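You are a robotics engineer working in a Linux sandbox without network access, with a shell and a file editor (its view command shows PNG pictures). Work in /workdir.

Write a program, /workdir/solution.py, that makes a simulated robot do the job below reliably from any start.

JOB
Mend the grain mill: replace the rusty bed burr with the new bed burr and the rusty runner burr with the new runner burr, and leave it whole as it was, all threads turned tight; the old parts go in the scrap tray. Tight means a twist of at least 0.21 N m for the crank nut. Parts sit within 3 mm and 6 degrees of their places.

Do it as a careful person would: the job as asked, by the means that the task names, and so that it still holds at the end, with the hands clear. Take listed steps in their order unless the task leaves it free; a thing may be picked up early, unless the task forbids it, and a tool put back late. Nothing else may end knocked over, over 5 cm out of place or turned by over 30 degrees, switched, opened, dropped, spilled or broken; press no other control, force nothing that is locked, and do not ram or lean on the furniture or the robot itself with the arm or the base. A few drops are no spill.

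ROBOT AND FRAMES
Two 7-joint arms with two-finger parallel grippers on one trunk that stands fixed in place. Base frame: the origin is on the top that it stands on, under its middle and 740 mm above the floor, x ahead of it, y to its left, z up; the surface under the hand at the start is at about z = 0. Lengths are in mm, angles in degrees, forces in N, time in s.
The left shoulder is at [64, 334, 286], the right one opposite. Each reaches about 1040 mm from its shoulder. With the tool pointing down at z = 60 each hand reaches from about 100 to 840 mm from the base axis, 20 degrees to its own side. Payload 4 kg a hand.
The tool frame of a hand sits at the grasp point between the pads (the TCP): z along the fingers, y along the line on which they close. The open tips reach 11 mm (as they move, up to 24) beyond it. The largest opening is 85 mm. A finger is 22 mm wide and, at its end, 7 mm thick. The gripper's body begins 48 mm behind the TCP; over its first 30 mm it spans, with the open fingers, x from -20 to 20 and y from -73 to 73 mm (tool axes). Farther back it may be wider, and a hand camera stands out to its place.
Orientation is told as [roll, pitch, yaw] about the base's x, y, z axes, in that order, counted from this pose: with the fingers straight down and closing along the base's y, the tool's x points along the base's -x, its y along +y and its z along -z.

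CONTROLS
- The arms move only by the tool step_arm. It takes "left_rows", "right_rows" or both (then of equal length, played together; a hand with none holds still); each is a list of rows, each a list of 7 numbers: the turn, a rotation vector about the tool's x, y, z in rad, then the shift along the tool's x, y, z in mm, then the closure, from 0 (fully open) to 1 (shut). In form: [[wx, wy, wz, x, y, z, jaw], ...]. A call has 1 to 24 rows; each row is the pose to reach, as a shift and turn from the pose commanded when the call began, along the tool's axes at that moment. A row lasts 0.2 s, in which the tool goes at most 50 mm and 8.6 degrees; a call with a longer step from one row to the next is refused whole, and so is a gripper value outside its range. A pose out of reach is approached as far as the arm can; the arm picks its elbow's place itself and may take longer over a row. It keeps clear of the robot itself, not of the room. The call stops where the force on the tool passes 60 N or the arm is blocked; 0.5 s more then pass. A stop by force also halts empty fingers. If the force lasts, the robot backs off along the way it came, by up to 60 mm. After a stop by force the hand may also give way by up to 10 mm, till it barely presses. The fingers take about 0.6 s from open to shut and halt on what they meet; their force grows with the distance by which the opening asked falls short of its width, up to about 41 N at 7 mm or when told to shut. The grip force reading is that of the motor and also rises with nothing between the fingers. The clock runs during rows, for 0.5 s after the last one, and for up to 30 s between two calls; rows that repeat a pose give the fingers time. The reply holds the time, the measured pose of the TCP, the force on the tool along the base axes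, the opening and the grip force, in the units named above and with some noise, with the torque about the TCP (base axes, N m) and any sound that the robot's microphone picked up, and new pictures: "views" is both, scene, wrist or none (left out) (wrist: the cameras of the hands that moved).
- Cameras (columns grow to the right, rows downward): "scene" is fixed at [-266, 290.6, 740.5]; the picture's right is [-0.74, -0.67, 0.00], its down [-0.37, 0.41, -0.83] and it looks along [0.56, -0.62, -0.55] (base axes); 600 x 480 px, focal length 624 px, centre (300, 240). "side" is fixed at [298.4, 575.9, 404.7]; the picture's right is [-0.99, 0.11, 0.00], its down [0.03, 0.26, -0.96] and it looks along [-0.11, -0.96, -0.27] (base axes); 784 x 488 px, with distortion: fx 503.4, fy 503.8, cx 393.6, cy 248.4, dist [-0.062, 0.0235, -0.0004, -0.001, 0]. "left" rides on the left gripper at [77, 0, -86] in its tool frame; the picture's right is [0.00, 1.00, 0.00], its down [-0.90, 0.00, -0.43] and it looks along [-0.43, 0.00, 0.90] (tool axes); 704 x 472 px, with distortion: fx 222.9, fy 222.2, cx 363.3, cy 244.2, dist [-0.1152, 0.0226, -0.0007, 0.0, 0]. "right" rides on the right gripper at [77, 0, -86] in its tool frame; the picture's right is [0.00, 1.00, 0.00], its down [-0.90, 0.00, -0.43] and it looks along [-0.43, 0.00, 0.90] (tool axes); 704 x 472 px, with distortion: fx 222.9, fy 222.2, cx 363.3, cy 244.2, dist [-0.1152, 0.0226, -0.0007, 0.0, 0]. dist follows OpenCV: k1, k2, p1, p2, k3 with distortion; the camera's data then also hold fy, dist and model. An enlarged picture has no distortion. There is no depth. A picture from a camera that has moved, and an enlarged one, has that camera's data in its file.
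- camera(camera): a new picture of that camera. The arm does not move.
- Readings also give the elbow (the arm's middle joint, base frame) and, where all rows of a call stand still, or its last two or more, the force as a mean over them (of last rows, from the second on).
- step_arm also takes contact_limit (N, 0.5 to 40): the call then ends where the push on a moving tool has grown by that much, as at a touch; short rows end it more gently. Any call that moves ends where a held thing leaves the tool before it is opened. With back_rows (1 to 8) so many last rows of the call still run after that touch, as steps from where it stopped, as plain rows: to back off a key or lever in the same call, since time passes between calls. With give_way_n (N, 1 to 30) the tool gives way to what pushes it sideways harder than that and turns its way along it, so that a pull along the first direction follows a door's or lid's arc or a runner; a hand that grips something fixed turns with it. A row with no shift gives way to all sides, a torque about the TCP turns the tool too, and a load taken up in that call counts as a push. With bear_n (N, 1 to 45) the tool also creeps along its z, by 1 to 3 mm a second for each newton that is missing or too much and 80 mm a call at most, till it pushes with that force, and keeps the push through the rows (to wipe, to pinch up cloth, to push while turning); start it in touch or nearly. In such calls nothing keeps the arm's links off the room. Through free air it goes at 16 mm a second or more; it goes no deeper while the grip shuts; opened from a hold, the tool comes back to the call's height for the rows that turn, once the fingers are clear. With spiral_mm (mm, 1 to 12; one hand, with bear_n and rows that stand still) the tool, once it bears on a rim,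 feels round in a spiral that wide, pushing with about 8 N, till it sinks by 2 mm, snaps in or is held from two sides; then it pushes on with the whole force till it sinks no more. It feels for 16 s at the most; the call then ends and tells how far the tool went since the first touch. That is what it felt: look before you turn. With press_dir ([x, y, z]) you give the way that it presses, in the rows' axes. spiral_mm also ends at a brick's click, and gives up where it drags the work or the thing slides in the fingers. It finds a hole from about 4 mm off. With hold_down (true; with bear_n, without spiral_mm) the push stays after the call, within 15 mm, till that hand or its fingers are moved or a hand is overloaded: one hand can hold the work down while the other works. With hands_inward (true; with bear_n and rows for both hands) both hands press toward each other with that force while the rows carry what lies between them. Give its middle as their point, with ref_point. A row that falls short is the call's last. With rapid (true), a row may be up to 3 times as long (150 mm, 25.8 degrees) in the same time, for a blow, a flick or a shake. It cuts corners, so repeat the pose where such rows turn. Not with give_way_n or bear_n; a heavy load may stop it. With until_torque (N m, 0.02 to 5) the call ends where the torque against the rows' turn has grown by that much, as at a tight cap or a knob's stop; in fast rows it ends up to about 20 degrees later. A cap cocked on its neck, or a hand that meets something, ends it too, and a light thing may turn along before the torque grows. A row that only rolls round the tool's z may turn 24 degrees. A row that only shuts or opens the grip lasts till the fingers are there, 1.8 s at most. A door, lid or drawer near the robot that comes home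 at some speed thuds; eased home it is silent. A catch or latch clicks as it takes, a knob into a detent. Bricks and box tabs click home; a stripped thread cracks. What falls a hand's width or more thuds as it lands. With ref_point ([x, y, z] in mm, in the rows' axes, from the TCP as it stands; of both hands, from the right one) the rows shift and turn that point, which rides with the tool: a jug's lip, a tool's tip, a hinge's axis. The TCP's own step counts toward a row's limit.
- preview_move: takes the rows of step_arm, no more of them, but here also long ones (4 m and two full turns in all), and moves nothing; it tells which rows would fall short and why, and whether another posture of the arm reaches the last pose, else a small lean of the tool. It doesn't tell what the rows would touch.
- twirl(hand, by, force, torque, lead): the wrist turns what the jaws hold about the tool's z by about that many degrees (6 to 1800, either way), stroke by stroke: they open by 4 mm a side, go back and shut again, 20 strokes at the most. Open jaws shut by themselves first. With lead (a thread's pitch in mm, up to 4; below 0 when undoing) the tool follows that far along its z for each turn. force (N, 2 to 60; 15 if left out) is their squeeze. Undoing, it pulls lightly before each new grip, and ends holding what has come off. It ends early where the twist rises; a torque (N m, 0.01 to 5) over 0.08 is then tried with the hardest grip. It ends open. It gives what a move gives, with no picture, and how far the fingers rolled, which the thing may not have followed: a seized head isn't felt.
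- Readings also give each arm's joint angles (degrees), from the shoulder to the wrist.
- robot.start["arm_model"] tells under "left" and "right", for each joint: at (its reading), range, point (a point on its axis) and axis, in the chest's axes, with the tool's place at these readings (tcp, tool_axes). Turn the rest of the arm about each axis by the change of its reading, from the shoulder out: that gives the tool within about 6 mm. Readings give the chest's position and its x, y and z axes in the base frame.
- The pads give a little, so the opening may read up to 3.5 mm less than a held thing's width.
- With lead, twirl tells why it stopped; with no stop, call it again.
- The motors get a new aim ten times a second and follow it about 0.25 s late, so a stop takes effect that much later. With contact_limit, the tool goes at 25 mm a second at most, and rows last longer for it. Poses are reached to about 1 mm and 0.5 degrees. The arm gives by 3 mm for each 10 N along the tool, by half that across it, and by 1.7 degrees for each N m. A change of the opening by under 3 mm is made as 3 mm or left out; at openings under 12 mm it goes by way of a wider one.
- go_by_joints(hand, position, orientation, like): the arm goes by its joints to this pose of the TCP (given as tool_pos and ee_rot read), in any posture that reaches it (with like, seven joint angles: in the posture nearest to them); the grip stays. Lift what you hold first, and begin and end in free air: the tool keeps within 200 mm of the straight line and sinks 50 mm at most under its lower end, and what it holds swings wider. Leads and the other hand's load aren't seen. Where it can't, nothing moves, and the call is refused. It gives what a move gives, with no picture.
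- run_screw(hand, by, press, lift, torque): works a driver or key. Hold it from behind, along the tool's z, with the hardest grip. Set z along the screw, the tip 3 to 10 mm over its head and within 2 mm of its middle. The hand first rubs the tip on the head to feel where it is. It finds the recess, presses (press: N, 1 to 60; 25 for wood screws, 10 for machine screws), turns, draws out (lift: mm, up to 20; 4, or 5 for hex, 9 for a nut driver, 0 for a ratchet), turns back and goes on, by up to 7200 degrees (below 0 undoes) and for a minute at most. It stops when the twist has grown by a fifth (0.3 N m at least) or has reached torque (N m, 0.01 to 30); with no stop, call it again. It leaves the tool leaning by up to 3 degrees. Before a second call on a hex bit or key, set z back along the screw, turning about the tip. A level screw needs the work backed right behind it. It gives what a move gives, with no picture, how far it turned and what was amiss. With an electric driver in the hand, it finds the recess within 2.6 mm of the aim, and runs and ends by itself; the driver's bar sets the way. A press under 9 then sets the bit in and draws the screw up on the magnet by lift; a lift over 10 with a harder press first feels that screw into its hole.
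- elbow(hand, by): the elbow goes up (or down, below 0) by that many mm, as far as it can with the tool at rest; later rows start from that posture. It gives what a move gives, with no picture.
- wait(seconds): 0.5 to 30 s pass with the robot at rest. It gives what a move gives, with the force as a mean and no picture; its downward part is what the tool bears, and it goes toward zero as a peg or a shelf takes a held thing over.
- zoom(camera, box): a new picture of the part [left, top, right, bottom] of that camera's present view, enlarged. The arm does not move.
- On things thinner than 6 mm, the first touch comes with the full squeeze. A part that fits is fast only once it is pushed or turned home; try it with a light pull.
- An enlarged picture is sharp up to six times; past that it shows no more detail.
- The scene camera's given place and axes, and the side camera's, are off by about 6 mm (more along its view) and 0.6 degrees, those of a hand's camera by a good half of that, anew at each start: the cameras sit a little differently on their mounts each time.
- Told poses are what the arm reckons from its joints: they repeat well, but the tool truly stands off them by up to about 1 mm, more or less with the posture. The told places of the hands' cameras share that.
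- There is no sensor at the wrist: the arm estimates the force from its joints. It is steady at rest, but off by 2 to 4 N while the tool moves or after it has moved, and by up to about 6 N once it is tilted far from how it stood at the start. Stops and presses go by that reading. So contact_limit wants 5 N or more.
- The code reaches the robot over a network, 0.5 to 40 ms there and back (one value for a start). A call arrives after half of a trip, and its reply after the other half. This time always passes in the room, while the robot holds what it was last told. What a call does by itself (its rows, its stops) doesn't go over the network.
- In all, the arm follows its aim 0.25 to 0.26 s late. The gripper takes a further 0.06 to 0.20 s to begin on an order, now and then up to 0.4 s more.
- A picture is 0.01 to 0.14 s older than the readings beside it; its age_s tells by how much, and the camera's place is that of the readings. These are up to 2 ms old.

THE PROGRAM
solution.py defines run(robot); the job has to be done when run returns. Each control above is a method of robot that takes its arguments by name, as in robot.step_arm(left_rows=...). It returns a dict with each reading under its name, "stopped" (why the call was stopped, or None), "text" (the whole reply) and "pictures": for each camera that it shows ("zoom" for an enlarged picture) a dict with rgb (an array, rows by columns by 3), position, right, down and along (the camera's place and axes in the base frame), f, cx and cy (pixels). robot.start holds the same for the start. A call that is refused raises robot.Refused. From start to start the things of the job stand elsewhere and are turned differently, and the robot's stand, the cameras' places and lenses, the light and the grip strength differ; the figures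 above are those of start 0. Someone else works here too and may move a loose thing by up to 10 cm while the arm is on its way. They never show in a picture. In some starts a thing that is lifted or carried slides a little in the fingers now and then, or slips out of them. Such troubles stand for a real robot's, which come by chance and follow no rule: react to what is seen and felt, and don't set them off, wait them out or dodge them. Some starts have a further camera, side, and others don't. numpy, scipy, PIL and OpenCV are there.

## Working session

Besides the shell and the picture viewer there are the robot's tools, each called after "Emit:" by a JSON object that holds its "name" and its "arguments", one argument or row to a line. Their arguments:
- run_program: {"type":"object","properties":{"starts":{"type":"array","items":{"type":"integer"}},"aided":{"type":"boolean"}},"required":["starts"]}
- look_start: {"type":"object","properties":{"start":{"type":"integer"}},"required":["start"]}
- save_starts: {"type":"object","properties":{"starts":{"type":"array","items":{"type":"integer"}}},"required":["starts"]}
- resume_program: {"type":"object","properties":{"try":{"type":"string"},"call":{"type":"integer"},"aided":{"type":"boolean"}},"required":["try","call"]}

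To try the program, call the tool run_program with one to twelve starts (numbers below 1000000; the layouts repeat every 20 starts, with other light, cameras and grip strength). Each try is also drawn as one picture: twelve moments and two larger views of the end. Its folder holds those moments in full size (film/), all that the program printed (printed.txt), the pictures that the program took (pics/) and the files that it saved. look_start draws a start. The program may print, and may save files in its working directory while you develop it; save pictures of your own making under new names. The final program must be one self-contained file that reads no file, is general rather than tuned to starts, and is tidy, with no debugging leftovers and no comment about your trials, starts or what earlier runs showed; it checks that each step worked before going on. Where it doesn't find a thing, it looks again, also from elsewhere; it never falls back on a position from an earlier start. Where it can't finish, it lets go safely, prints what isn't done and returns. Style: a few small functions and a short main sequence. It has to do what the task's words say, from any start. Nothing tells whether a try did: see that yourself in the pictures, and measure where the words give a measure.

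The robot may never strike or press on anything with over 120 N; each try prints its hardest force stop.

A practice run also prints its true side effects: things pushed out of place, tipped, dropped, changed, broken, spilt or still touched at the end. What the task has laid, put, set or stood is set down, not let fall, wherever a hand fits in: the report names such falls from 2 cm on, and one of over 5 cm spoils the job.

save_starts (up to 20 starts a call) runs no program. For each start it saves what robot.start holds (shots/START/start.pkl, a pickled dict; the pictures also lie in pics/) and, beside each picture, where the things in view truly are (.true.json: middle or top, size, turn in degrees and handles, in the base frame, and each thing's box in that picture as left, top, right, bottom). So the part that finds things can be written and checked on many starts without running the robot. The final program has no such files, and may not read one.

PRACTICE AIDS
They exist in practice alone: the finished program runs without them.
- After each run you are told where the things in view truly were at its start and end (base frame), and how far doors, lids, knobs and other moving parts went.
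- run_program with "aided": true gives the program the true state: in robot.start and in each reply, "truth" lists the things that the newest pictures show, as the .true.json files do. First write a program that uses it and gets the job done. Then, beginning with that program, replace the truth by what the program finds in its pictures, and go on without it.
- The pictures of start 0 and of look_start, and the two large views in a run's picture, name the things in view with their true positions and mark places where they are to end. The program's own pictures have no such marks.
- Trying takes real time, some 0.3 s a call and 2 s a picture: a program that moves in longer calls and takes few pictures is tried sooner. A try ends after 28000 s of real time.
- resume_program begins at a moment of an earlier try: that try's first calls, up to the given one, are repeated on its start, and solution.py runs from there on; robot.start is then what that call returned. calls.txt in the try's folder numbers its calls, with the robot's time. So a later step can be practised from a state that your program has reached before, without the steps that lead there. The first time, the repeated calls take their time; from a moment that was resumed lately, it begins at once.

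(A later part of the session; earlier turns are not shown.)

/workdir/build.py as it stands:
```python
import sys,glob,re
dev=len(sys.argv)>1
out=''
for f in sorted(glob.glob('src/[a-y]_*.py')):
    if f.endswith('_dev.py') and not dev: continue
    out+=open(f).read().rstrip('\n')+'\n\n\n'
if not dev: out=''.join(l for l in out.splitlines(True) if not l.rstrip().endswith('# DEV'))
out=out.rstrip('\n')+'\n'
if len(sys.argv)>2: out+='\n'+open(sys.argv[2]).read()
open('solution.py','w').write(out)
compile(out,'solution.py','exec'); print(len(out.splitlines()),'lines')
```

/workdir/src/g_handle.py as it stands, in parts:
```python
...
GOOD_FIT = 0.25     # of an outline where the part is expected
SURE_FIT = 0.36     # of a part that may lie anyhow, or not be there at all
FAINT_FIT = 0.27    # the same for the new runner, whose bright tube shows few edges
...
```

```bash
cd /workdir; cat tmp/f0.txt tmp/f1.txt | grep " 21[0-9]/" | sort | cut -c1-130; sed -i 's/^SURE_FIT = 0.36 /SURE_FIT = 0.33 /' src/g_handle.py; python3 build.py dev; rm -rf tmp/src_v5; cp -r src tmp/src_v5
```

```text
F 214/e240 new bed      l 91 z 29 R 0.25 | 0.13/l91 0.13/l90 0.15/l91 true lNone err nan 15s
T 214/e127 hopper       l  0 z 81 R 0.38 | 0.27/l0 0.05/l101 0.27/l0 true lNone err nan 19s
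T 214/e297 new bed      l  0 z -0 R 0.62 | 0.43/l0 0.43/l180 0.41/l0 true lNone err nan 13s
T 218/e091 crank nut    l  6 z181 L 0.63 | 0.26/l90 0.20/l90 0.36/l6 true lNone err nan 32s
1680 lines
```

Emit:
{"name": "run_program", "arguments": {
  "starts": [221,224,225,226,227,228,230,231,233,235,236,239]
}}

```text
start 221: the program ran to its end; ended at 653 s after 364 calls; force stops 0; side effects: none; picture: runs/015_start221/film.png
truly, at the start (base frame, mm): new bed burr middle [157.0, 74.0, 6.0], turned 161.0 degrees; new runner burr middle [339.0, 32.0, 34.0], turned 152.0 degrees; mill hopper middle [290.0, -130.0, 120.0], turned -90.0 degrees; mill crank middle [290.0, -171.0, 182.0], turned -90.0 degrees; crank nut middle [290.0, -130.0, 181.0], turned -90.0 degrees; rusty runner burr middle [290.0, -130.0, 138.0], turned -90.0 degrees; scrap tray top [330.0, -420.0, 4.0], turned -90.0 degrees; mill leaflet middle [593.0, -85.0, 133.0], turned -95.0 degrees; scrap tray middle [330.0, -420.0, 11.0], turned -90.0 degrees
truly, at the end (base frame, mm): new bed burr middle [290.0, -130.0, 98.0], turned -180.0 degrees; new runner burr middle [290.0, -129.0, 138.0], turned 91.0 degrees; mill hopper middle [290.0, -130.0, 120.0], turned -90.0 degrees; mill crank middle [290.0, -170.0, 182.0], turned -90.0 degrees; crank nut middle [290.0, -130.0, 181.0], turned 94.0 degrees; rusty bed burr middle [332.0, -364.0, 10.0], turned -149.0 degrees; rusty runner burr middle [332.0, -452.0, 38.0], turned -150.0 degrees; scrap tray top [330.0, -420.0, 4.0], turned -90.0 degrees; mill leaflet middle [593.0, -85.0, 133.0], turned -95.0 degrees; scrap tray middle [330.0, -420.0, 11.0], turned -90.0 degrees; votive candle middle [420.0, 150.0, 20.0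], turned 101.0 degrees
the crank nut is not where it was
the mill is mended
t 652.8

start 224: the program ran to its end; ended at 642 s after 347 calls; force stops 0; side effects: none; picture: runs/015_start224/film.png
truly, at the start (base frame, mm): new bed burr middle [9.0, -130.0, 6.0], turned 57.0 degrees; new runner burr middle [237.0, 37.0, 34.0], turned 92.0 degrees; mill hopper middle [190.0, -130.0, 120.0], turned -90.0 degrees; mill crank middle [190.0, -171.0, 182.0], turned -90.0 degrees; crank nut middle [190.0, -130.0, 181.0], turned -90.0 degrees; rusty runner burr middle [190.0, -130.0, 138.0], turned -90.0 degrees; scrap tray top [230.0, -420.0, 4.0], turned -90.0 degrees; mill leaflet middle [469.0, -257.0, 133.0], turned -88.0 degrees; scrap tray middle [230.0, -420.0, 11.0], turned -90.0 degrees
truly, at the end (base frame, mm): new runner burr middle [190.0, -129.0, 138.0], turned 93.0 degrees; mill hopper middle [190.0, -129.0, 120.0], turned -86.0 degrees; mill crank middle [192.0, -170.0, 182.0], turned -88.0 degrees; crank nut middle [190.0, -130.0, 181.0], turned -51.0 degrees; rusty bed burr middle [232.0, -400.0, 10.0], turned -150.0 degrees; rusty runner burr middle [233.0, -474.0, 38.0], turned -60.0 degrees; scrap tray top [230.0, -420.0, 4.0], turned -90.0 degrees; mill leaflet middle [469.0, -257.0, 133.0], turned -88.0 degrees; scrap tray middle [230.0, -420.0, 11.0], turned -90.0 degrees; votive candle middle [320.0, 150.0, 20.0], turned 101.0 degrees
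the hopper is not where it was
the mill is mended
t 641.5

start 225: the program ran to its end; ended at 616 s after 337 calls; force stops 0; side effects: none; picture: runs/015_start225/film.png
truly, at the start (base frame, mm): new bed burr middle [214.0, -25.0, 6.0], turned -20.0 degrees; new runner burr middle [33.0, -121.0, 34.0], turned 72.0 degrees; mill hopper middle [190.0, -180.0, 120.0], turned -90.0 degrees; mill crank middle [190.0, -221.0, 182.0], turned -90.0 degrees; crank nut middle [190.0, -180.0, 181.0], turned -90.0 degrees; rusty runner burr middle [190.0, -180.0, 138.0], turned -90.0 degrees; scrap tray top [230.0, -470.0, 4.0], turned -90.0 degrees; mill leaflet middle [479.0, -185.0, 133.0], turned -92.0 degrees; votive candle middle [320.0, 100.0, 20.0], turned 101.0 degrees
truly, at the end (base frame, mm): new bed burr middle [190.0, -180.0, 98.0], turned 90.0 degrees; new runner burr middle [190.0, -179.0, 138.0], turned 88.0 degrees; mill hopper middle [190.0, -180.0, 120.0], turned -90.0 degrees; mill crank middle [189.0, -220.0, 182.0], turned -92.0 degrees; crank nut middle [190.0, -180.0, 181.0], turned -92.0 degrees; rusty bed burr middle [231.0, -414.0, 10.0], turned -59.0 degrees; rusty runner burr middle [231.0, -501.0, 38.0], turned -60.0 degrees; scrap tray top [230.0, -470.0, 4.0], turned -90.0 degrees; mill leaflet middle [479.0, -185.0, 133.0], turned -92.0 degrees; scrap tray middle [230.0, -470.0, 11.0], turned -90.0 degrees; votive candle middle [320.0, 100.0, 20.0], turned 101.0 degrees
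the mill is mended
t 615.8

start 226: the program ran to its end; ended at 620 s after 337 calls; force stops 0; side effects: none; picture: runs/015_start226/film.png
truly, at the start (base frame, mm): new bed burr middle [43.0, -205.0, 6.0], turned -35.0 degrees; new runner burr middle [234.0, -192.0, 34.0], turned -39.0 degrees; mill hopper middle [140.0, -80.0, 120.0], turned -90.0 degrees; mill crank middle [140.0, -121.0, 182.0], turned -90.0 degrees; crank nut middle [140.0, -80.0, 181.0], turned -90.0 degrees; rusty runner burr middle [140.0, -80.0, 138.0], turned -90.0 degrees; scrap tray top [180.0, -370.0, 4.0], turned -90.0 degrees; mill leaflet middle [426.0, -17.0, 133.0], turned -88.0 degrees
truly, at the end (base frame, mm): new bed burr middle [140.0, -80.0, 98.0], turned -88.0 degrees; new runner burr middle [140.0, -81.0, 138.0], turned -89.0 degrees; mill hopper middle [141.0, -80.0, 120.0], turned -90.0 degrees; mill crank middle [140.0, -121.0, 182.0], turned -90.0 degrees; crank nut middle [140.0, -80.0, 181.0], turned -133.0 degrees; rusty bed burr middle [181.0, -329.0, 10.0], turned -90.0 degrees; rusty runner burr middle [181.0, -402.0, 38.0], turned -90.0 degrees; scrap tray top [180.0, -370.0, 4.0], turned -90.0 degrees; mill leaflet middle [426.0, -17.0, 133.0], turned -88.0 degrees; scrap tray middle [180.0, -370.0, 11.0], turned -90.0 degrees; votive candle middle [270.0, 200.0, 20.0], turned 101.0 degrees
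the mill is mended
t 619.6

start 227: the program ran to its end; ended at 597 s after 332 calls; force stops 0; side effects: none; picture: runs/015_start227/film.png
truly, at the start (base frame, mm): new bed burr middle [209.0, 154.0, 6.0], turned -74.0 degrees; new runner burr middle [363.0, -14.0, 34.0], turned -140.0 degrees; mill hopper middle [240.0, -130.0, 120.0], turned -90.0 degrees; mill crank middle [240.0, -171.0, 182.0], turned -90.0 degrees; crank nut middle [240.0, -130.0, 181.0], turned -90.0 degrees; rusty runner burr middle [240.0, -130.0, 138.0], turned -90.0 degrees; scrap tray top [280.0, -420.0, 4.0], turned -90.0 degrees; scrap tray middle [280.0, -420.0, 11.0], turned -90.0 degrees
truly, at the end (base frame, mm): new bed burr middle [240.0, -130.0, 98.0], turned -90.0 degrees; new runner burr middle [240.0, -130.0, 138.0], turned -87.0 degrees; mill hopper middle [240.0, -130.0, 120.0], turned -89.0 degrees; mill crank middle [241.0, -171.0, 182.0], turned -88.0 degrees; crank nut middle [240.0, -130.0, 181.0], turned -163.0 degrees; rusty bed burr middle [282.0, -380.0, 10.0], turned -151.0 degrees; rusty runner burr middle [282.0, -473.0, 38.0], turned -149.0 degrees; scrap tray top [280.0, -420.0, 4.0], turned -90.0 degrees; mill leaflet middle [564.0, -152.0, 133.0], turned -90.0 degrees; scrap tray middle [280.0, -420.0, 11.0], turned -90.0 degrees; votive candle middle [370.0, 150.0, 20.0], turned 101.0 degrees
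the mill is mended
t 596.6

start 228: the program ran to its end; ended at 662 s after 337 calls; force stops 0; side effects: none; picture: runs/015_start228/film.png
truly, at the start (base frame, mm): new bed burr middle [69.0, 142.0, 6.0], turned 174.0 degrees; new runner burr middle [262.0, 114.0, 34.0], turned 20.0 degrees; mill hopper middle [140.0, -30.0, 120.0], turned -90.0 degrees; mill crank middle [140.0, -71.0, 182.0], turned -90.0 degrees; crank nut middle [140.0, -30.0, 181.0], turned -90.0 degrees; rusty runner burr middle [140.0, -30.0, 138.0], turned -90.0 degrees; scrap tray top [180.0, -320.0, 4.0], turned -90.0 degrees; mill leaflet middle [425.0, -139.0, 133.0], turned -88.0 degrees; scrap tray middle [180.0, -320.0, 11.0], turned -90.0 degrees
truly, at the end (base frame, mm): new bed burr middle [140.0, -30.0, 98.0], turned -179.0 degrees; new runner burr middle [140.0, -29.0, 138.0], turned -92.0 degrees; mill hopper middle [140.0, -29.0, 120.0], turned -91.0 degrees; mill crank middle [139.0, -70.0, 182.0], turned -92.0 degrees; crank nut middle [140.0, -30.0, 181.0], turned -114.0 degrees; rusty bed burr middle [181.0, -278.0, 10.0], turned -180.0 degrees; rusty runner burr middle [181.0, -351.0, 38.0], turned -121.0 degrees; scrap tray top [180.0, -320.0, 4.0], turned -90.0 degrees; mill leaflet middle [425.0, -139.0, 133.0], turned -88.0 degrees; scrap tray middle [180.0, -320.0, 11.0], turned -90.0 degrees; votive candle middle [270.0, 250.0, 20.0], turned 101.0 degrees
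the mill is mended
t 661.7

start 230: the program ran to its end; ended at 605 s after 338 calls; force stops 0; side effects: none; picture: runs/015_start230/film.png
truly, at the start (base frame, mm): new bed burr middle [301.0, -46.0, 6.0], turned 107.0 degrees; new runner burr middle [237.0, 106.0, 34.0], turned 99.0 degrees; mill hopper middle [240.0, -180.0, 120.0], turned -90.0 degrees; mill crank middle [240.0, -221.0, 182.0], turned -90.0 degrees; crank nut middle [240.0, -180.0, 181.0], turned -90.0 degrees; rusty runner burr middle [240.0, -180.0, 138.0], turned -90.0 degrees; scrap tray top [280.0, -470.0, 4.0], turned -90.0 degrees; mill leaflet middle [553.0, -103.0, 133.0], turned -91.0 degrees
truly, at the end (base frame, mm): new bed burr middle [240.0, -180.0, 98.0], turned 92.0 degrees; new runner burr middle [240.0, -180.0, 138.0], turned 93.0 degrees; mill hopper middle [240.0, -180.0, 120.0], turned -91.0 degrees; mill crank middle [242.0, -221.0, 182.0], turned -88.0 degrees; crank nut middle [240.0, -180.0, 181.0], turned -147.0 degrees; rusty bed burr middle [281.0, -415.0, 10.0], turned -150.0 degrees; rusty runner burr middle [281.0, -502.0, 38.0], turned -62.0 degrees; scrap tray top [280.0, -470.0, 4.0], turned -90.0 degrees; mill leaflet middle [553.0, -103.0, 133.0], turned -91.0 degrees; scrap tray middle [280.0, -470.0, 11.0], turned -90.0 degrees; votive candle middle [370.0, 100.0, 20.0], turned 101.0 degrees
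the mill is mended
t 604.6

start 231: the program ran to its end; ended at 1006 s after 530 calls; force stops 0; side effects: none; picture: runs/015_start231/film.png
truly, at the start (base frame, mm): new bed burr middle [163.0, 293.0, 6.0], turned -118.0 degrees; new runner burr middle [409.0, 211.0, 34.0], turned 39.0 degrees; mill hopper middle [340.0, 70.0, 120.0], turned -90.0 degrees; mill crank middle [340.0, 29.0, 182.0], turned -90.0 degrees; crank nut middle [340.0, 70.0, 181.0], turned -90.0 degrees; rusty runner burr middle [340.0, 70.0, 138.0], turned -90.0 degrees; scrap tray top [380.0, -220.0, 4.0], turned -90.0 degrees; votive candle middle [470.0, 350.0, 20.0], turned 101.0 degrees; mill leaflet middle [607.0, -46.0, 133.0], turned -99.0 degrees; scrap tray middle [380.0, -220.0, 11.0], turned -90.0 degrees; stoneware mug middle [470.0, 530.0, 46.0], turned 166.0 degrees
truly, at the end (base frame, mm): new bed burr middle [340.0, 70.0, 98.0], turned 0.0 degrees; new runner burr middle [340.0, 71.0, 138.0], turned 90.0 degrees; mill hopper middle [340.0, 70.0, 120.0], turned -89.0 degrees; mill crank middle [340.0, 30.0, 182.0], turned -91.0 degrees; crank nut middle [340.0, 70.0, 181.0], turned -162.0 degrees; rusty bed burr middle [382.0, -179.0, 10.0], turned 180.0 degrees; rusty runner burr middle [368.0, -254.0, 38.0], turned 151.0 degrees; scrap tray top [380.0, -220.0, 4.0], turned -90.0 degrees; mill leaflet middle [607.0, -46.0, 133.0], turned -99.0 degrees; scrap tray middle [380.0, -220.0, 11.0], turned -90.0 degrees; votive candle middle [470.0, 350.0, 20.0], turned 101.0 degrees
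the rusty runner burr slipped in the fingers
the crank nut slipped in the fingers
the crank nut slipped in the fingers
the crank nut slipped in the fingers
the crank nut slipped in the fingers
the crank nut slipped in the fingers
the mill is mended
t 1005.8

start 233: the program ran to its end; ended at 589 s after 331 calls; force stops 0; side effects: none; picture: runs/015_start233/film.png
truly, at the start (base frame, mm): new bed burr middle [106.0, 87.0, 6.0], turned -92.0 degrees; new runner burr middle [274.0, 69.0, 34.0], turned -26.0 degrees; mill hopper middle [190.0, -80.0, 120.0], turned -90.0 degrees; mill crank middle [190.0, -121.0, 182.0], turned -90.0 degrees; crank nut middle [190.0, -80.0, 181.0], turned -90.0 degrees; rusty runner burr middle [190.0, -80.0, 138.0], turned -90.0 degrees; scrap tray top [230.0, -370.0, 4.0], turned -90.0 degrees; mill leaflet middle [505.0, 44.0, 133.0], turned -88.0 degrees; scrap tray middle [230.0, -370.0, 11.0], turned -90.0 degrees
truly, at the end (base frame, mm): new bed burr middle [190.0, -80.0, 98.0], turned 89.0 degrees; new runner burr middle [191.0, -80.0, 138.0], turned -91.0 degrees; mill hopper middle [190.0, -80.0, 120.0], turned -89.0 degrees; mill crank middle [190.0, -120.0, 182.0], turned -92.0 degrees; crank nut middle [190.0, -80.0, 181.0], turned -147.0 degrees; rusty bed burr middle [231.0, -329.0, 10.0], turned -149.0 degrees; rusty runner burr middle [233.0, -400.0, 38.0], turned -118.0 degrees; scrap tray top [230.0, -370.0, 4.0], turned -90.0 degrees; mill leaflet middle [505.0, 44.0, 133.0], turned -88.0 degrees; scrap tray middle [230.0, -370.0, 11.0], turned -90.0 degrees; votive candle middle [320.0, 200.0, 20.0], turned 101.0 degrees
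the mill is mended
t 588.5

start 235: the program ran to its end; ended at 648 s after 334 calls; force stops 0; side effects: none; picture: runs/015_start235/film.png
truly, at the start (base frame, mm): new bed burr middle [238.0, 116.0, 6.0], turned 53.0 degrees; new runner burr middle [157.0, 26.0, 34.0], turned -99.0 degrees; mill hopper middle [240.0, -130.0, 120.0], turned -90.0 degrees; mill crank middle [240.0, -171.0, 182.0], turned -90.0 degrees; crank nut middle [240.0, -130.0, 181.0], turned -90.0 degrees; rusty runner burr middle [240.0, -130.0, 138.0], turned -90.0 degrees; scrap tray top [280.0, -420.0, 4.0], turned -90.0 degrees; mill leaflet middle [481.0, -212.0, 133.0], turned -86.0 degrees; scrap tray middle [280.0, -420.0, 11.0], turned -90.0 degrees; votive candle middle [370.0, 150.0, 20.0], turned 101.0 degrees
truly, at the end (base frame, mm): new bed burr middle [240.0, -130.0, 98.0], turned 89.0 degrees; new runner burr middle [239.0, -130.0, 138.0], turned -88.0 degrees; mill hopper middle [240.0, -131.0, 120.0], turned -87.0 degrees; mill crank middle [240.0, -171.0, 182.0], turned -90.0 degrees; crank nut middle [240.0, -130.0, 181.0], turned 178.0 degrees; rusty bed burr middle [282.0, -400.0, 10.0], turned -150.0 degrees; rusty runner burr middle [282.0, -473.0, 38.0], turned -151.0 degrees; scrap tray top [280.0, -420.0, 4.0], turned -90.0 degrees; mill leaflet middle [481.0, -212.0, 133.0], turned -86.0 degrees; scrap tray middle [280.0, -420.0, 11.0], turned -90.0 degrees; votive candle middle [370.0, 150.0, 20.0], turned 101.0 degrees
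the mill is mended
t 647.8

start 236: the program ran to its end; ended at 700 s after 387 calls; force stops 0; side effects: none; picture: runs/015_start236/film.png
truly, at the start (base frame, mm): new bed burr middle [180.0, 225.0, 6.0], turned 142.0 degrees; new runner burr middle [441.0, 264.0, 34.0], turned 67.0 degrees; mill hopper middle [340.0, 70.0, 120.0], turned -90.0 degrees; mill crank middle [340.0, 29.0, 182.0], turned -90.0 degrees; crank nut middle [340.0, 70.0, 181.0], turned -90.0 degrees; rusty runner burr middle [340.0, 70.0, 138.0], turned -90.0 degrees; scrap tray top [380.0, -220.0, 4.0], turned -90.0 degrees; scrap tray middle [380.0, -220.0, 11.0], turned -90.0 degrees; mill leaflet middle [610.0, 46.0, 133.0], turned -89.0 degrees
truly, at the end (base frame, mm): new bed burr middle [340.0, 70.0, 98.0], turned 178.0 degrees; new runner burr middle [340.0, 70.0, 138.0], turned 3.0 degrees; mill hopper middle [340.0, 71.0, 120.0], turned -90.0 degrees; mill crank middle [342.0, 29.0, 182.0], turned -88.0 degrees; crank nut middle [340.0, 70.0, 181.0], turned -157.0 degrees; rusty bed burr middle [380.0, -180.0, 10.0], turned -180.0 degrees; rusty runner burr middle [365.0, -252.0, 38.0], turned 149.0 degrees; scrap tray top [380.0, -220.0, 4.0], turned -90.0 degrees; mill leaflet middle [610.0, 46.0, 133.0], turned -89.0 degrees; scrap tray middle [380.0, -220.0, 11.0], turned -90.0 degrees; votive candle middle [470.0, 350.0, 20.0], turned 101.0 degrees
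the hopper is not where it was
the mill is mended
t 700.1

start 239: the program ran to its end; ended at 587 s after 334 calls; force stops 0; side effects: none; picture: runs/015_start239/film.png
truly, at the start (base frame, mm): new bed burr middle [282.0, 278.0, 6.0], turned -164.0 degrees; new runner burr middle [215.0, 111.0, 34.0], turned 46.0 degrees; mill hopper middle [340.0, -30.0, 120.0], turned -90.0 degrees; mill crank middle [340.0, -71.0, 182.0], turned -90.0 degrees; crank nut middle [340.0, -30.0, 181.0], turned -90.0 degrees; rusty runner burr middle [340.0, -30.0, 138.0], turned -90.0 degrees; scrap tray top [380.0, -320.0, 4.0], turned -90.0 degrees; mill leaflet middle [605.0, -64.0, 133.0], turned -98.0 degrees; votive candle middle [470.0, 250.0, 20.0], turned 101.0 degrees; scrap tray middle [380.0, -320.0, 11.0], turned -90.0 degrees
truly, at the end (base frame, mm): new bed burr middle [340.0, -30.0, 98.0], turned -179.0 degrees; new runner burr middle [340.0, -30.0, 138.0], turned 89.0 degrees; mill hopper middle [339.0, -30.0, 120.0], turned -86.0 degrees; mill crank middle [339.0, -70.0, 182.0], turned -91.0 degrees; crank nut middle [340.0, -30.0, 182.0], turned -137.0 degrees; rusty bed burr middle [383.0, -279.0, 10.0], turned -90.0 degrees; rusty runner burr middle [384.0, -351.0, 38.0], turned -61.0 degrees; scrap tray top [380.0, -320.0, 4.0], turned -90.0 degrees; mill leaflet middle [605.0, -64.0, 133.0], turned -98.0 degrees; scrap tray middle [380.0, -320.0, 11.0], turned -90.0 degrees; votive candle middle [470.0, 250.0, 20.0], turned 101.0 degrees
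the mill is mended
t 587.3
```

```bash
cd /workdir; cat lgs.sh; grep -n "=====\|MISHAP\|examined\|likely" runs/015_start231/log.txt | cut -c1-200; for s in 221 224 225 226 227 228 230 231 233 235 236 239; do echo -n "$s: "; grep "twirl" runs/015_start$s/log.txt | sed 's/.*q \[[^]]*\]//' | cut -c1-250; done
```

```text
# lgs.sh RUN_START 'from pattern' N : compact log excerpt
grep -A$3 -m1 -- "$2" runs/$1/log.txt | grep -v "pic #" | sed "s/ Tz [^ ]*//; s/ \[[0-9]*\] t/ t/; s/step_ //; s/{'name.*//; s/every row is in reach/ok/" | cut -c1-${4:-230}
40:===== take_off crank nut after call 23 t 49.8
127:===== take_off crank after call 88 t 179.3
155:===== take_off hopper after call 105 t 202.4
183:===== scrap rusty runner burr after call 122 t 225.9
196:MISHAP the rusty runner burr slipped in the fingers
213:examined rusty runner burr 0.43 [341.  71. 118.] (341.3 71.0 104.0 y167.6 l0.0) middle [341.  71. 138.] None
244:===== scrap rusty bed burr after call 161 t 286.3
276:===== mount new bed burr after call 181 t 318.3
332:===== mount new runner burr after call 218 t 390.4
367:===== mount hopper after call 239 t 422.4
395:===== mount crank after call 257 t 449.2
425:===== fasten crank nut after call 276 t 477.0
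442:MISHAP the crank nut slipped in the fingers
454:likely crank nut 0.94 [218.  85.  12.] 
469:examined crank nut 0.62 [218.  85.  12.] (215.3 85.1 15.0 y-148.2 l180.0) middle [215.  85.   8.] None
512:examined crank nut 0.59 [674. 471.  15.] (672.1 479.8 14.6 y21.1 l90.0) middle [675. 473.  15.] None
530:MISHAP the crank nut slipped in the fingers
542:likely crank nut 0.93 [560. 480.  12.] 
556:examined crank nut 0.59 [560. 480.  12.] (558.9 480.7 15.0 y-4.6 l180.0) middle [559. 481.   8.] None
574:MISHAP the crank nut slipped in the fingers
587:likely crank nut 0.94 [562. 478.  12.] 
601:examined crank nut 0.58 [562. 478.  12.] (560.6 476.0 15.0 y-88.2 l180.0) middle [561. 476.   8.] None
618:MISHAP the crank nut slipped in the fingers
630:likely crank nut 0.95 [660. 542.  12.] 
645:examined crank nut 0.59 [660. 542.  12.] (658.2 541.9 15.0 y-15.8 l180.0) middle [658. 542.   8.] None
663:MISHAP the crank nut slipped in the fingers
675:likely crank nut 0.96 [652. 510.  12.] 
690:examined crank nut 0.60 [652. 510.  12.] (650.7 508.8 0.0 y-143.5 l0.0) middle [651. 509.   8.] None
221:  the twist at the wrist rose to the torque asked for fingers rolled: 11.0 | strokes: 2
224:  the twist at the wrist rose to the torque asked for fingers rolled: 2.0 | strokes: 2
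225:  the twist at the wrist rose to the torque asked for fingers rolled: 2.0 | strokes: 2
226:  the twist at the wrist rose to the torque asked for fingers rolled: 17.0 | strokes: 2
227:  the twist at the wrist rose to the torque asked for fingers rolled: 1.0 | strokes: 2
228:  the twist at the wrist rose to the torque asked for fingers rolled: 1.0 | strokes: 2
230:  the twist at the wrist rose to the torque asked for fingers rolled: 11.0 | strokes: 2
231:  the twist at the wrist rose to the torque asked for fingers rolled: 0.0 | strokes: 2
233:  the twist at the wrist rose to the torque asked for fingers rolled: 11.0 | strokes: 2
235:  the twist at the wrist rose to the torque asked for fingers rolled: 17.0 | strokes: 2
236:  the twist at the wrist rose to the torque asked for fingers rolled: 17.0 | strokes: 2
239:  the twist at the wrist rose to the torque asked for fingers rolled: 1.0 | strokes: 2
```

View /workdir/runs/015_start231/film.png

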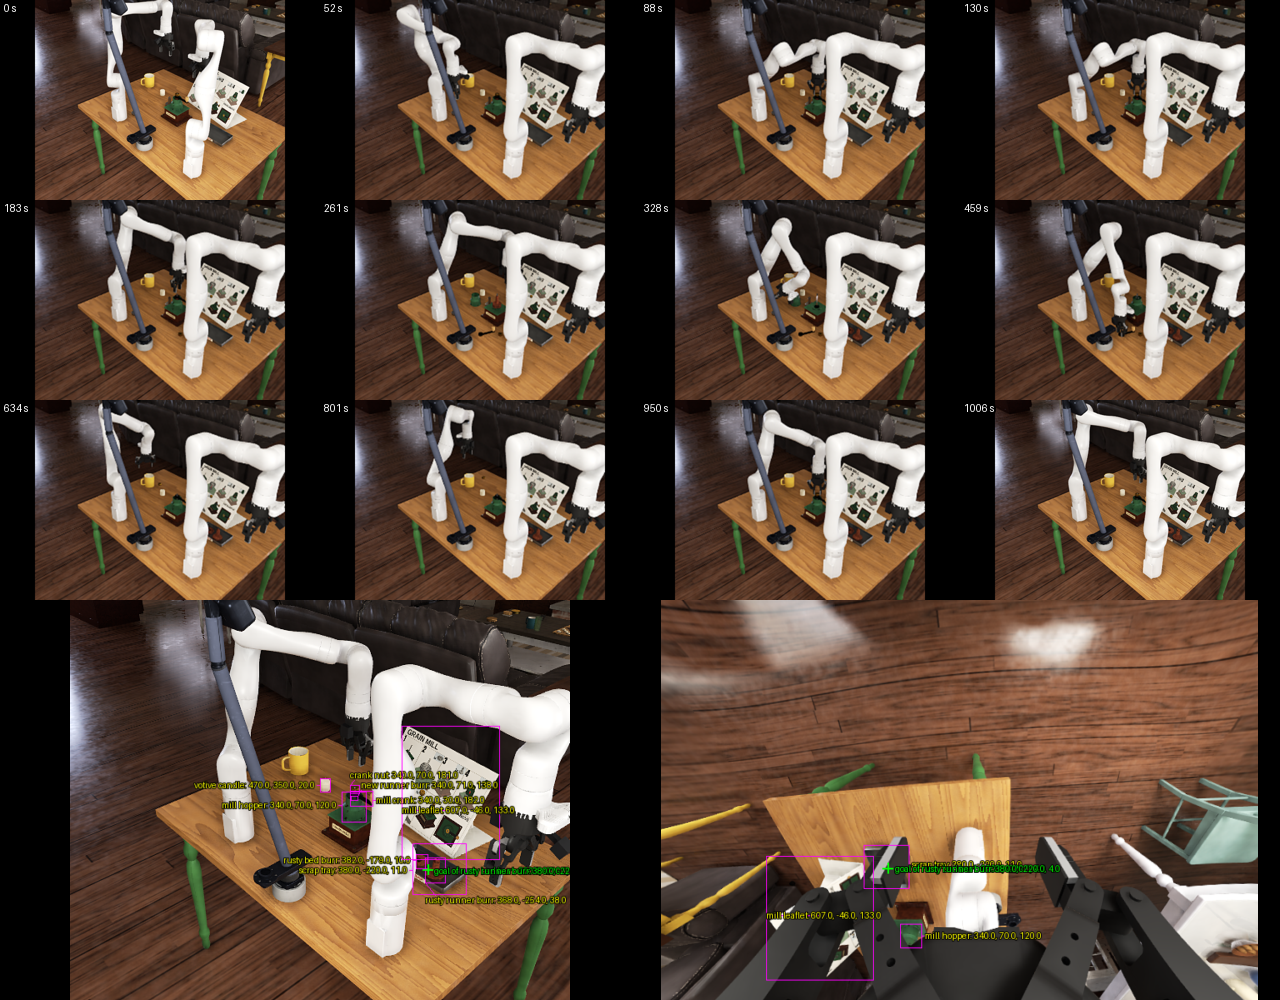

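```bash
cd /workdir; sed -n '425,720p' runs/015_start231/log.txt | grep -v "pic #\|^preview\|^try\|^travel\|free fits" | sed "s/ Tz [^ ]*//; s/ \[[0-9]*\] t/ t/; s/step_ //; s/{'name.*//; s/q \[[^]]*\]//" | cut -c1-210
```

```text
===== fasten crank nut after call 276 t 477.0
plan crank nut left grips 24 pairs 576
  #279 t482.6 l 15  p [224.9, -78.9, 107.5] r [-0.2, 0.1, 100.1] F [-0.6, -1.1, 1.0] w 46.1 gf 0.1   
sight crank nut 0.50 (224.6 -78.6 0.0 y-40.0 l0.0) 
  #281 t483.6 l 1  p [224.9, -78.7, 107.6] r [-0.1, 0.1, 100.1] F [-0.6, -1.1, 1.1] w 46.1 gf 0.1   
  #282 t487.6 l 17 contact_limit=8 p [223.6, -78.7, 27.6] r [0.0, -0.1, 99.7] F [0.5, -1.3, 1.1] w 46.1 gf 0.0   
  #283 t488.9 l 2  p [223.7, -78.7, 27.5] r [0.0, -0.1, 99.7] F [0.5, -1.2, 1.3] w 28.1 gf 30.5   
  #284 t489.8 l 2  p [223.7, -77.6, 57.5] r [0.0, 0.0, 99.7] F [-0.4, -0.2, -0.7] w 28.1 gf 29.2   
  #286 t492.9 l 18  p [244.4, 69.3, 197.4] r [0.0, 0.1, 110.4] F [0.3, -1.6, -0.1] w 18.9 gf 0.1  stopped in row 12 (left hand): the held thing left the tool; the commanded pose is now the heard: thud
MISHAP the crank nut slipped in the fingers
  #287 t493.8 l 2  p [244.5, 69.4, 197.5] r [0.0, 0.1, 110.4] F [0.5, -1.7, -0.5] w 18.9 gf 0.1   
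  #288 t495.1 l 2  p [244.5, 69.3, 197.4] r [0.0, 0.1, 110.4] F [0.4, -1.6, -0.5] w 44.9 gf 0.0   
  #289 t496.4 l 4  p [244.3, 69.4, 277.5] r [0.0, 0.2, 110.4] F [-0.2, -0.3, 0.5] w 44.9 gf 0.0   
  #291 t497.4 l 2  p [221.9, 102.7, 250.2] r [0.1, 0.0, 125.5] F [0.1, -0.6, 1.6] w 84.8 gf 0.1   
  #294 t500.5 l 12  p [108.5, 137.1, 249.5] r [-0.2, -0.2, 39.7] F [0.4, -1.1, 0.9] w 84.8 gf 0.1   
likely crank nut 0.94 [218.  85.  12.] 
  #297 t504.6 l 11  p [196.1, 119.2, 249.3] r [0.5, -0.4, 122.9] F [-0.6, -1.1, 0.0] w 84.8 gf 0.0   
  #300 t507.6 l 12  p [83.5, 159.2, 249.7] r [-0.5, -0.4, 37.8] F [-0.3, -0.8, 0.4] w 84.8 gf 0.2   
  #303 t512.7 l 22  p [202.6, 230.8, 249.7] r [-0.2, -0.5, -159.6] F [-0.7, -1.8, -0.4] w 84.8 gf 0.0   
  #304 t513.4 l 1  p [205.4, 236.6, 250.5] r [0.1, 0.2, -152.3] F [-1.2, -2.2, 0.1] w 84.8 gf 0.1   
examined crank nut 0.62 [218.  85.  12.] (215.3 85.1 15.0 y-148.2 l180.0) middle [215.  85.   8.] None
plan crank nut left grips 49 pairs 19
  #308 t538.8 l 22  p [209.3, 74.5, 126.9] r [-0.2, -45.3, 61.7] F [-2.2, 0.6, 1.4] w 44.9 gf 0.0   
  #309 t539.5 l 1  p [209.1, 75.4, 108.7] r [-0.1, -44.9, 62.2] F [-2.1, -0.5, 1.7] w 44.9 gf 0.2   
  #310 t541.4 l elbow 0  p [209.1, 75.5, 108.5] r [-0.1, -44.8, 62.2] F [-1.9, -0.7, 1.3] w 44.9 gf 0.0   left hand out of reach, approached as far as the arm can: row 1
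sight crank nut 0.46 (214.6 84.6 15.0 y-148.2 l180.0) 
  #312 t542.4 l 1  p [209.2, 73.7, 108.3] r [0.6, -44.9, 61.2] F [-1.7, -1.1, 1.6] w 44.9 gf 0.0   
  #313 t546.3 l 17 contact_limit=8 p [209.7, 74.5, 28.2] r [0.1, -45.3, 61.6] F [-1.5, -1.0, 2.4] w 44.9 gf 0.0   
  #314 t547.6 l 2  p [209.7, 74.5, 28.1] r [0.1, -45.3, 61.6] F [-1.5, -1.2, 2.5] w 28.1 gf 30.0   
  #315 t548.5 l 2  p [209.3, 74.8, 58.9] r [0.1, -45.2, 61.5] F [-1.7, -1.5, 1.5] w 28.1 gf 30.2   
  #318 t555.8 l 22  p [405.0, 103.5, 253.3] r [-0.4, -13.2, 78.6] F [-1.0, -1.2, 0.7] w 28.1 gf 29.6   
  #319 t560.9 l 22  p [665.3, 491.2, 90.9] r [0.2, 44.5, 110.3] F [-0.4, -2.1, 0.5] w 28.1 gf 30.6   
  #320 t561.6 l 1  p [668.0, 490.7, 66.0] r [-0.4, 44.9, 110.0] F [-0.4, -3.3, 1.5] w 28.1 gf 30.1   
  #321 t564.3 l 10 contact_limit=6 p [666.9, 490.0, 25.5] r [-0.1, 44.6, 109.5] F [-0.9, -2.0, 2.3] w 28.1 gf 29.9  stopped in row 10 (left hand): the force on the tool changed by as much as was asked; the  
set down at (671.3 477.7 14.2 y-160.2 l90.1) short -0.5
  #322 t565.6 l 2  p [666.9, 490.0, 25.5] r [-0.1, 44.5, 109.5] F [-0.4, -1.9, 1.6] w 45.2 gf 0.1   
  #323 t567.0 l 4  p [666.8, 490.7, 95.5] r [-0.1, 44.5, 109.5] F [-0.1, -1.0, 1.4] w 45.2 gf 0.1   
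sight crank nut 0.14 (675.9 484.3 14.7 y-160.0 l90.0) 
  #326 t571.0 l 15  p [635.4, 461.1, 249.9] r [0.0, 0.0, -167.0] F [-1.0, 0.0, -0.4] w 85.2 gf 0.1   
  #329 t574.0 l 12  p [559.2, 371.3, 250.1] r [0.0, 0.0, 107.7] F [0.5, -1.4, 0.0] w 85.2 gf 0.1   
  #332 t579.1 l 22  p [529.8, 504.8, 249.6] r [0.2, -0.2, -89.1] F [-0.7, -0.7, 0.2] w 85.2 gf 0.0   
  #333 t579.8 l 1  p [526.7, 511.5, 250.7] r [-0.1, 0.2, -82.0] F [-1.6, -0.8, 1.2] w 85.2 gf 0.0   
examined crank nut 0.59 [674. 471.  15.] (672.1 479.8 14.6 y21.1 l90.0) middle [675. 473.  15.] None
plan crank nut left grips 40 pairs 33
  #337 t602.0 l 22  p [631.6, 455.5, 143.0] r [-2.1, -31.7, 132.7] F [-1.1, 0.6, -1.1] w 45.2 gf 0.1   
  #338 t603.7 l 5  p [677.7, 454.6, 108.3] r [-3.8, -36.0, 113.7] F [-0.9, -0.7, -0.1] w 45.2 gf 0.0   
sight crank nut 0.44 (672.6 479.2 14.6 y21.1 l90.0) 
  #340 t604.7 l 1  p [678.2, 452.5, 107.9] r [-3.2, -35.8, 112.9] F [-1.2, -0.3, 0.6] w 45.2 gf 0.0   
  #341 t608.5 l 16 contact_limit=8 p [681.7, 454.3, 27.4] r [-3.2, -35.8, 112.9] F [-0.8, -1.1, 0.9] w 45.2 gf 0.1   
  #342 t609.6 l 2  p [681.7, 454.6, 27.4] r [-2.9, -36.2, 112.7] F [-0.4, -1.6, 0.3] w 28.7 gf 29.8   
  #343 t610.5 l 2  p [681.7, 454.8, 57.7] r [-2.9, -36.2, 112.7] F [-1.1, -1.0, -1.1] w 28.7 gf 30.6   
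  #345 t614.0 l 21  p [694.2, 389.3, 154.2] r [-1.2, 24.3, 103.9] F [-0.8, -0.8, 1.0] w 19.2 gf 0.0  stopped in row 13 (left hand): the held thing left the tool; the commanded pose is now the heard: thud
MISHAP the crank nut slipped in the fingers
  #346 t615.0 l 2  p [694.2, 389.6, 154.0] r [-1.1, 24.2, 104.0] F [-0.8, -1.1, 1.1] w 19.2 gf 0.0   
  #347 t616.3 l 2  p [694.2, 389.6, 154.0] r [-1.1, 24.2, 104.0] F [-0.7, -1.1, 1.1] w 45.2 gf 0.0   
  #348 t617.8 l 5  p [693.9, 389.9, 234.2] r [-1.1, 24.2, 103.9] F [-1.0, -2.0, 0.3] w 45.2 gf 0.0   
  #350 t620.8 l 12  p [654.8, 386.8, 249.9] r [0.0, 0.3, -174.3] F [-0.1, -1.1, 0.9] w 85.2 gf 0.1   
  #353 t623.4 l 7  p [487.5, 231.1, 251.0] r [0.1, 34.8, -174.6] F [-1.8, -1.1, 2.0] w 85.2 gf 0.0   
likely crank nut 0.93 [560. 480.  12.] 
  #356 t627.0 l 7  p [522.4, 468.8, 250.0] r [0.0, 0.1, -163.4] F [-0.8, -1.1, -1.2] w 85.2 gf 0.0   
  #359 t630.0 l 12  p [452.1, 372.1, 250.5] r [0.1, -0.2, 111.6] F [0.0, 0.6, 0.4] w 85.2 gf 0.0   
  #362 t634.3 l 18  p [375.0, 431.1, 249.1] r [0.1, 19.9, -118.1] F [-0.2, -1.2, 0.6] w 85.2 gf 0.1   
examined crank nut 0.59 [560. 480.  12.] (558.9 480.7 15.0 y-4.6 l180.0) middle [559. 481.   8.] None
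plan crank nut left grips 39 pairs 47
  #366 t665.3 l 19  p [568.7, 474.6, 108.9] r [-0.2, -45.1, 145.6] F [0.1, -1.5, -0.1] w 45.2 gf 0.1   
sight crank nut 0.45 (558.7 480.7 15.0 y-4.6 l180.0) 
  #368 t666.4 l 1  p [569.2, 473.6, 108.2] r [-0.2, -45.0, 145.5] F [0.0, -0.9, -0.2] w 45.2 gf 0.0   
  #369 t670.1 l 16 contact_limit=8 p [568.1, 473.7, 27.5] r [0.5, -45.1, 145.1] F [0.7, -1.3, 0.5] w 45.2 gf 0.0   
  #370 t671.4 l 2  p [568.3, 473.7, 27.8] r [0.5, -45.1, 145.1] F [1.2, -1.3, 0.9] w 28.1 gf 28.9   
  #371 t672.4 l 2  p [568.3, 473.3, 57.7] r [0.4, -44.8, 145.1] F [-0.6, -2.0, -0.3] w 28.1 gf 28.8   
  #374 t680.7 l 22  p [568.0, 473.3, 163.2] r [0.3, -44.8, 145.2] F [-0.1, -0.9, -2.0] w 19.2 gf 0.0  stopped in row 4 (left hand): the held thing left the tool; the commanded pose is now the  
MISHAP the crank nut slipped in the fingers
  #375 t681.6 l 2  p [568.1, 473.3, 163.4] r [0.4, -44.9, 145.1] F [-1.0, -0.9, -1.4] w 19.2 gf 0.1   
  #376 t682.8 l 2  p [568.1, 473.3, 163.4] r [0.4, -44.9, 145.1] F [-1.0, -0.9, -1.3] w 45.2 gf 0.0   
  #377 t684.6 l 5  p [568.8, 472.7, 236.4] r [-0.3, -44.5, 145.1] F [-0.3, -0.7, -1.3] w 45.2 gf 0.1   left hand out of reach, approached as far as the arm can: row 5 (row 5: joint 6 at its end (1 is at the sho
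  #380 t691.1 l 9  p [519.9, 468.7, 249.5] r [0.4, 0.0, -163.1] F [0.4, -1.2, 1.4] w 85.2 gf 0.0   
  #383 t694.1 l 12  p [450.1, 372.9, 250.2] r [-0.3, -0.3, 111.5] F [-2.0, -1.9, 0.7] w 85.2 gf 0.2   
likely crank nut 0.94 [562. 478.  12.] 
  #386 t698.7 l 12  p [524.7, 466.2, 249.7] r [0.0, -0.3, -163.6] F [-0.1, -0.9, 0.9] w 85.2 gf 0.1   
  #389 t701.8 l 12  p [453.8, 370.1, 249.9] r [-0.4, -0.1, 111.3] F [-1.3, -0.5, -0.4] w 85.2 gf 0.0   
  #392 t706.1 l 18  p [377.4, 430.4, 250.0] r [-0.1, 19.7, -118.4] F [0.3, -1.5, 2.1] w 85.2 gf 0.1   
examined crank nut 0.58 [562. 478.  12.] (560.6 476.0 15.0 y-88.2 l180.0) middle [561. 476.   8.] None
plan crank nut left grips 60 pairs 47
  #396 t739.2 l 21  p [566.7, 465.6, 107.7] r [0.1, -45.4, 121.8] F [-0.1, 0.2, 1.2] w 45.2 gf 0.1   
sight crank nut 0.45 (560.6 476.1 15.0 y-88.2 l180.0) 
  #398 t740.2 l 1  p [566.5, 465.6, 108.7] r [-0.2, -44.7, 121.9] F [-0.6, 0.6, 0.5] w 45.2 gf 0.0   
  #399 t744.2 l 17 contact_limit=8 p [566.5, 465.8, 28.1] r [-0.1, -44.8, 121.9] F [-1.2, -0.2, -0.6] w 45.2 gf 0.1   
  #400 t745.5 l 2  p [566.7, 465.7, 28.3] r [-0.1, -44.8, 121.9] F [-1.1, -0.2, -0.4] w 28.1 gf 28.6   
  #401 t746.5 l 2  p [567.4, 465.7, 58.7] r [0.0, -45.0, 121.8] F [-1.1, -0.5, -2.0] w 28.1 gf 29.1   
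  #403 t751.1 l 21  p [658.8, 488.9, 123.2] r [0.0, 37.8, 110.8] F [-0.7, -1.2, 0.4] w 19.2 gf 0.0  stopped in row 18 (left hand): the held thing left the tool; the commanded pose is now the heard: thud
MISHAP the crank nut slipped in the fingers
  #404 t752.1 l 2  p [658.7, 488.9, 122.8] r [0.1, 37.7, 110.9] F [-0.7, -1.0, 0.5] w 19.2 gf 0.1   
  #405 t753.6 l 2  p [658.7, 488.9, 122.8] r [0.1, 37.7, 110.9] F [-0.7, -1.0, 0.6] w 45.2 gf 0.1   
  #406 t755.1 l 5  p [658.4, 488.7, 203.3] r [0.1, 37.7, 110.8] F [0.0, -2.1, 1.5] w 45.2 gf 0.1   
  #408 t758.3 l 13  p [624.4, 468.6, 249.9] r [0.2, 0.0, -165.9] F [-0.3, -1.2, 1.2] w 85.2 gf 0.0   
  #411 t761.4 l 12  p [549.3, 376.8, 250.4] r [-0.3, -0.1, 108.6] F [0.5, -0.7, -0.1] w 85.2 gf 0.1   
likely crank nut 0.95 [660. 542.  12.] 
  #414 t765.6 l 12  p [622.0, 528.9, 248.4] r [0.1, -0.3, -160.4] F [-0.3, -0.8, 0.0] w 85.2 gf 0.1   
  #417 t768.7 l 12  p [557.5, 430.2, 250.4] r [-0.2, -0.3, 114.2] F [-2.0, -0.1, 1.4] w 85.2 gf 0.1   
  #420 t773.8 l 22  p [511.6, 559.8, 249.1] r [0.1, -0.5, -82.5] F [0.2, 0.0, -0.5] w 85.2 gf 0.1   
  #421 t774.5 l 1  p [509.5, 565.3, 251.2] r [0.0, 0.5, -75.6] F [1.2, -0.1, 0.1] w 85.2 gf 0.0   
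examined crank nut 0.59 [660. 542.  12.] (658.2 541.9 15.0 y-15.8 l180.0) middle [658. 542.   8.] None
plan crank nut left grips 180 pairs 234
  #425 t803.3 l 10  p [655.1, 529.5, 107.9] r [0.1, 44.9, -105.7] F [-0.8, -0.6, 2.9] w 45.2 gf 0.0   
  #426 t805.3 l elbow 0  p [654.7, 529.5, 107.7] r [0.0, 44.9, -105.7] F [-1.0, -0.4, 1.5] w 45.2 gf 0.1   left hand out of reach, approached as far as the arm can: row 1
sight crank nut 0.36 (658.8 541.8 15.0 y-15.8 l180.0) 
  #428 t806.4 l 1  p [656.0, 530.5, 108.2] r [0.0, 44.9, -106.3] F [-2.1, -0.6, 2.0] w 45.2 gf 0.0   
  #429 t810.1 l 16 contact_limit=8 p [655.7, 530.1, 28.3] r [-0.1, 44.9, -105.8] F [-1.1, -0.4, 2.4] w 45.2 gf 0.0   
  #430 t811.5 l 2  p [655.7, 530.2, 28.4] r [-0.1, 44.9, -105.8] F [-1.6, -0.4, 2.7] w 28.1 gf 28.4   
  #431 t812.4 l 2  p [654.9, 530.0, 58.3] r [-0.1, 44.8, -105.8] F [-1.4, -1.2, 1.3] w 28.1 gf 29.3   
  #433 t815.0 l 22  p [655.2, 529.6, 198.3] r [0.0, 44.8, -105.8] F [-1.4, 0.2, 1.9] w 19.2 gf 0.2  stopped in row 6 (left hand): the held thing left the tool; the commanded pose is now the  heard: thud
MISHAP the crank nut slipped in the fingers
  #434 t816.0 l 2  p [655.2, 529.5, 198.3] r [-0.1, 44.9, -105.8] F [-1.4, 0.1, 1.9] w 19.2 gf 0.1   
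  #435 t817.3 l 2  p [655.2, 529.5, 198.3] r [-0.1, 44.9, -105.8] F [-1.4, 0.1, 1.9] w 45.2 gf 0.1   
  #436 t818.8 l 5  p [655.1, 530.2, 278.5] r [0.0, 44.8, -105.8] F [-0.5, -0.5, -0.1] w 45.2 gf 0.0   
  #438 t821.4 l 10  p [620.8, 527.5, 249.7] r [0.0, 0.1, -160.7] F [-0.6, -0.7, 1.0] w 85.2 gf 0.0   
  #441 t823.9 l 7  p [498.2, 335.0, 250.6] r [-0.2, 34.8, -160.3] F [-2.4, -0.3, 1.0] w 85.2 gf 0.2   
likely crank nut 0.96 [652. 510.  12.] 
  #444 t827.3 l 6  p [614.9, 499.1, 249.4] r [0.4, -0.1, -163.4] F [0.9, -1.2, 0.4] w 85.2 gf 0.0   
  #447 t830.4 l 12  p [545.1, 401.5, 249.2] r [-0.5, -0.4, 111.8] F [-1.4, -1.5, 0.6] w 85.2 gf 0.0   
  #450 t835.5 l 22  p [505.5, 533.9, 249.9] r [-0.2, -0.2, -85.1] F [-1.0, -1.5, 0.2] w 85.2 gf 0.1   
  #451 t836.2 l 1  p [503.3, 539.6, 250.4] r [-0.2, -0.2, -78.4] F [0.1, -0.3, 0.9] w 85.2 gf 0.1   
examined crank nut 0.60 [652. 510.  12.] (650.7 508.8 0.0 y-143.5 l0.0) middle [651. 509.   8.] None
plan crank nut left grips 23 pairs 552
  #455 t860.9 l 19  p [651.1, 510.1, 106.9] r [-0.3, 0.0, 154.1] F [-0.7, -1.9, 0.6] w 45.2 gf 0.1   
sight crank nut 0.47 (651.0 508.1 0.0 y-15.9 l0.0) 
  #457 t862.0 l 1  p [650.7, 508.2, 107.6] r [-0.3, 0.0, 154.2] F [-0.3, -1.1, 0.7] w 45.2 gf 0.1   
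  #458 t865.9 l 17 contact_limit=8 p [650.8, 507.3, 27.1] r [0.2, -0.1, 154.2] F [0.6, 0.3, 1.1] w 45.2 gf 0.1   
  #459 t867.0 l 2  p [650.7, 507.3, 28.1] r [0.2, -0.1, 154.2] F [0.2, 0.3, 0.8] w 28.7 gf 30.9   
  #460 t868.0 l 2  p [650.6, 507.5, 57.5] r [0.2, -0.1, 154.2] F [0.8, -0.5, -0.8] w 28.7 gf 31.6   
  #462 t873.2 l 22  p [446.8, 145.4, 219.5] r [0.2, 0.2, 145.3] F [0.0, -0.9, 0.6] w 28.7 gf 31.3   
  #463 t875.6 l 9  p [319.2, 89.5, 227.4] r [0.5, -0.2, 141.5] F [0.6, -0.5, -0.4] w 28.7 gf 30.6   
hold crank nut 0.47 [0.5 1.  0. ] [0.46 0.42 0.35 0.26 0.21 0.09 0.01] 
tip 0.60 [-0.12 -0.05]
  #466 t878.9 l 2  p [341.0, 70.7, 227.2] r [0.0, -0.2, 141.5] F [-0.7, -1.4, 0.6] w 28.7 gf 31.6   
  #467 t880.8 l 5 contact_limit=8 p [340.8, 70.1, 209.3] r [-0.1, -0.1, 141.5] F [-0.6, -0.9, 1.2] w 28.7 gf 31.1  stopped in row 5 (left hand): the force on the tool changed by as much as was asked; the c 
short -0.3
  #468 t881.9 l 2  p [340.8, 70.1, 209.2] r [-0.1, -0.1, 141.5] F [-0.5, -0.7, 0.8] w 39.3 gf 0.1   
  #469 t883.5 l 4  p [340.4, 70.2, 209.5] r [0.0, -0.3, -137.6] F [0.4, -1.2, 0.7] w 39.3 gf 0.0   
  #470 t884.2 l 1  p [341.8, 71.4, 208.7] r [0.0, 0.2, -137.8] F [0.9, -0.6, 0.1] w 39.3 gf 0.1   
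  #471 t885.5 l 2  p [342.1, 71.1, 208.7] r [-0.1, 0.2, -137.8] F [2.5, -2.5, 0.3] w 28.4 gf 30.9   
  #472 t888.2 l 8  p [339.6, 69.7, 208.1] r [-0.1, 0.1, 52.1] F [-1.5, -6.1, 1.2] w 28.1 gf 29.9   
rise 6.91
  #473 t890.0 l 2  p [339.6, 69.6, 208.1] r [-0.1, 0.1, 52.1] F [1.8, -1.3, 1.3] w 39.3 gf 0.1   
```

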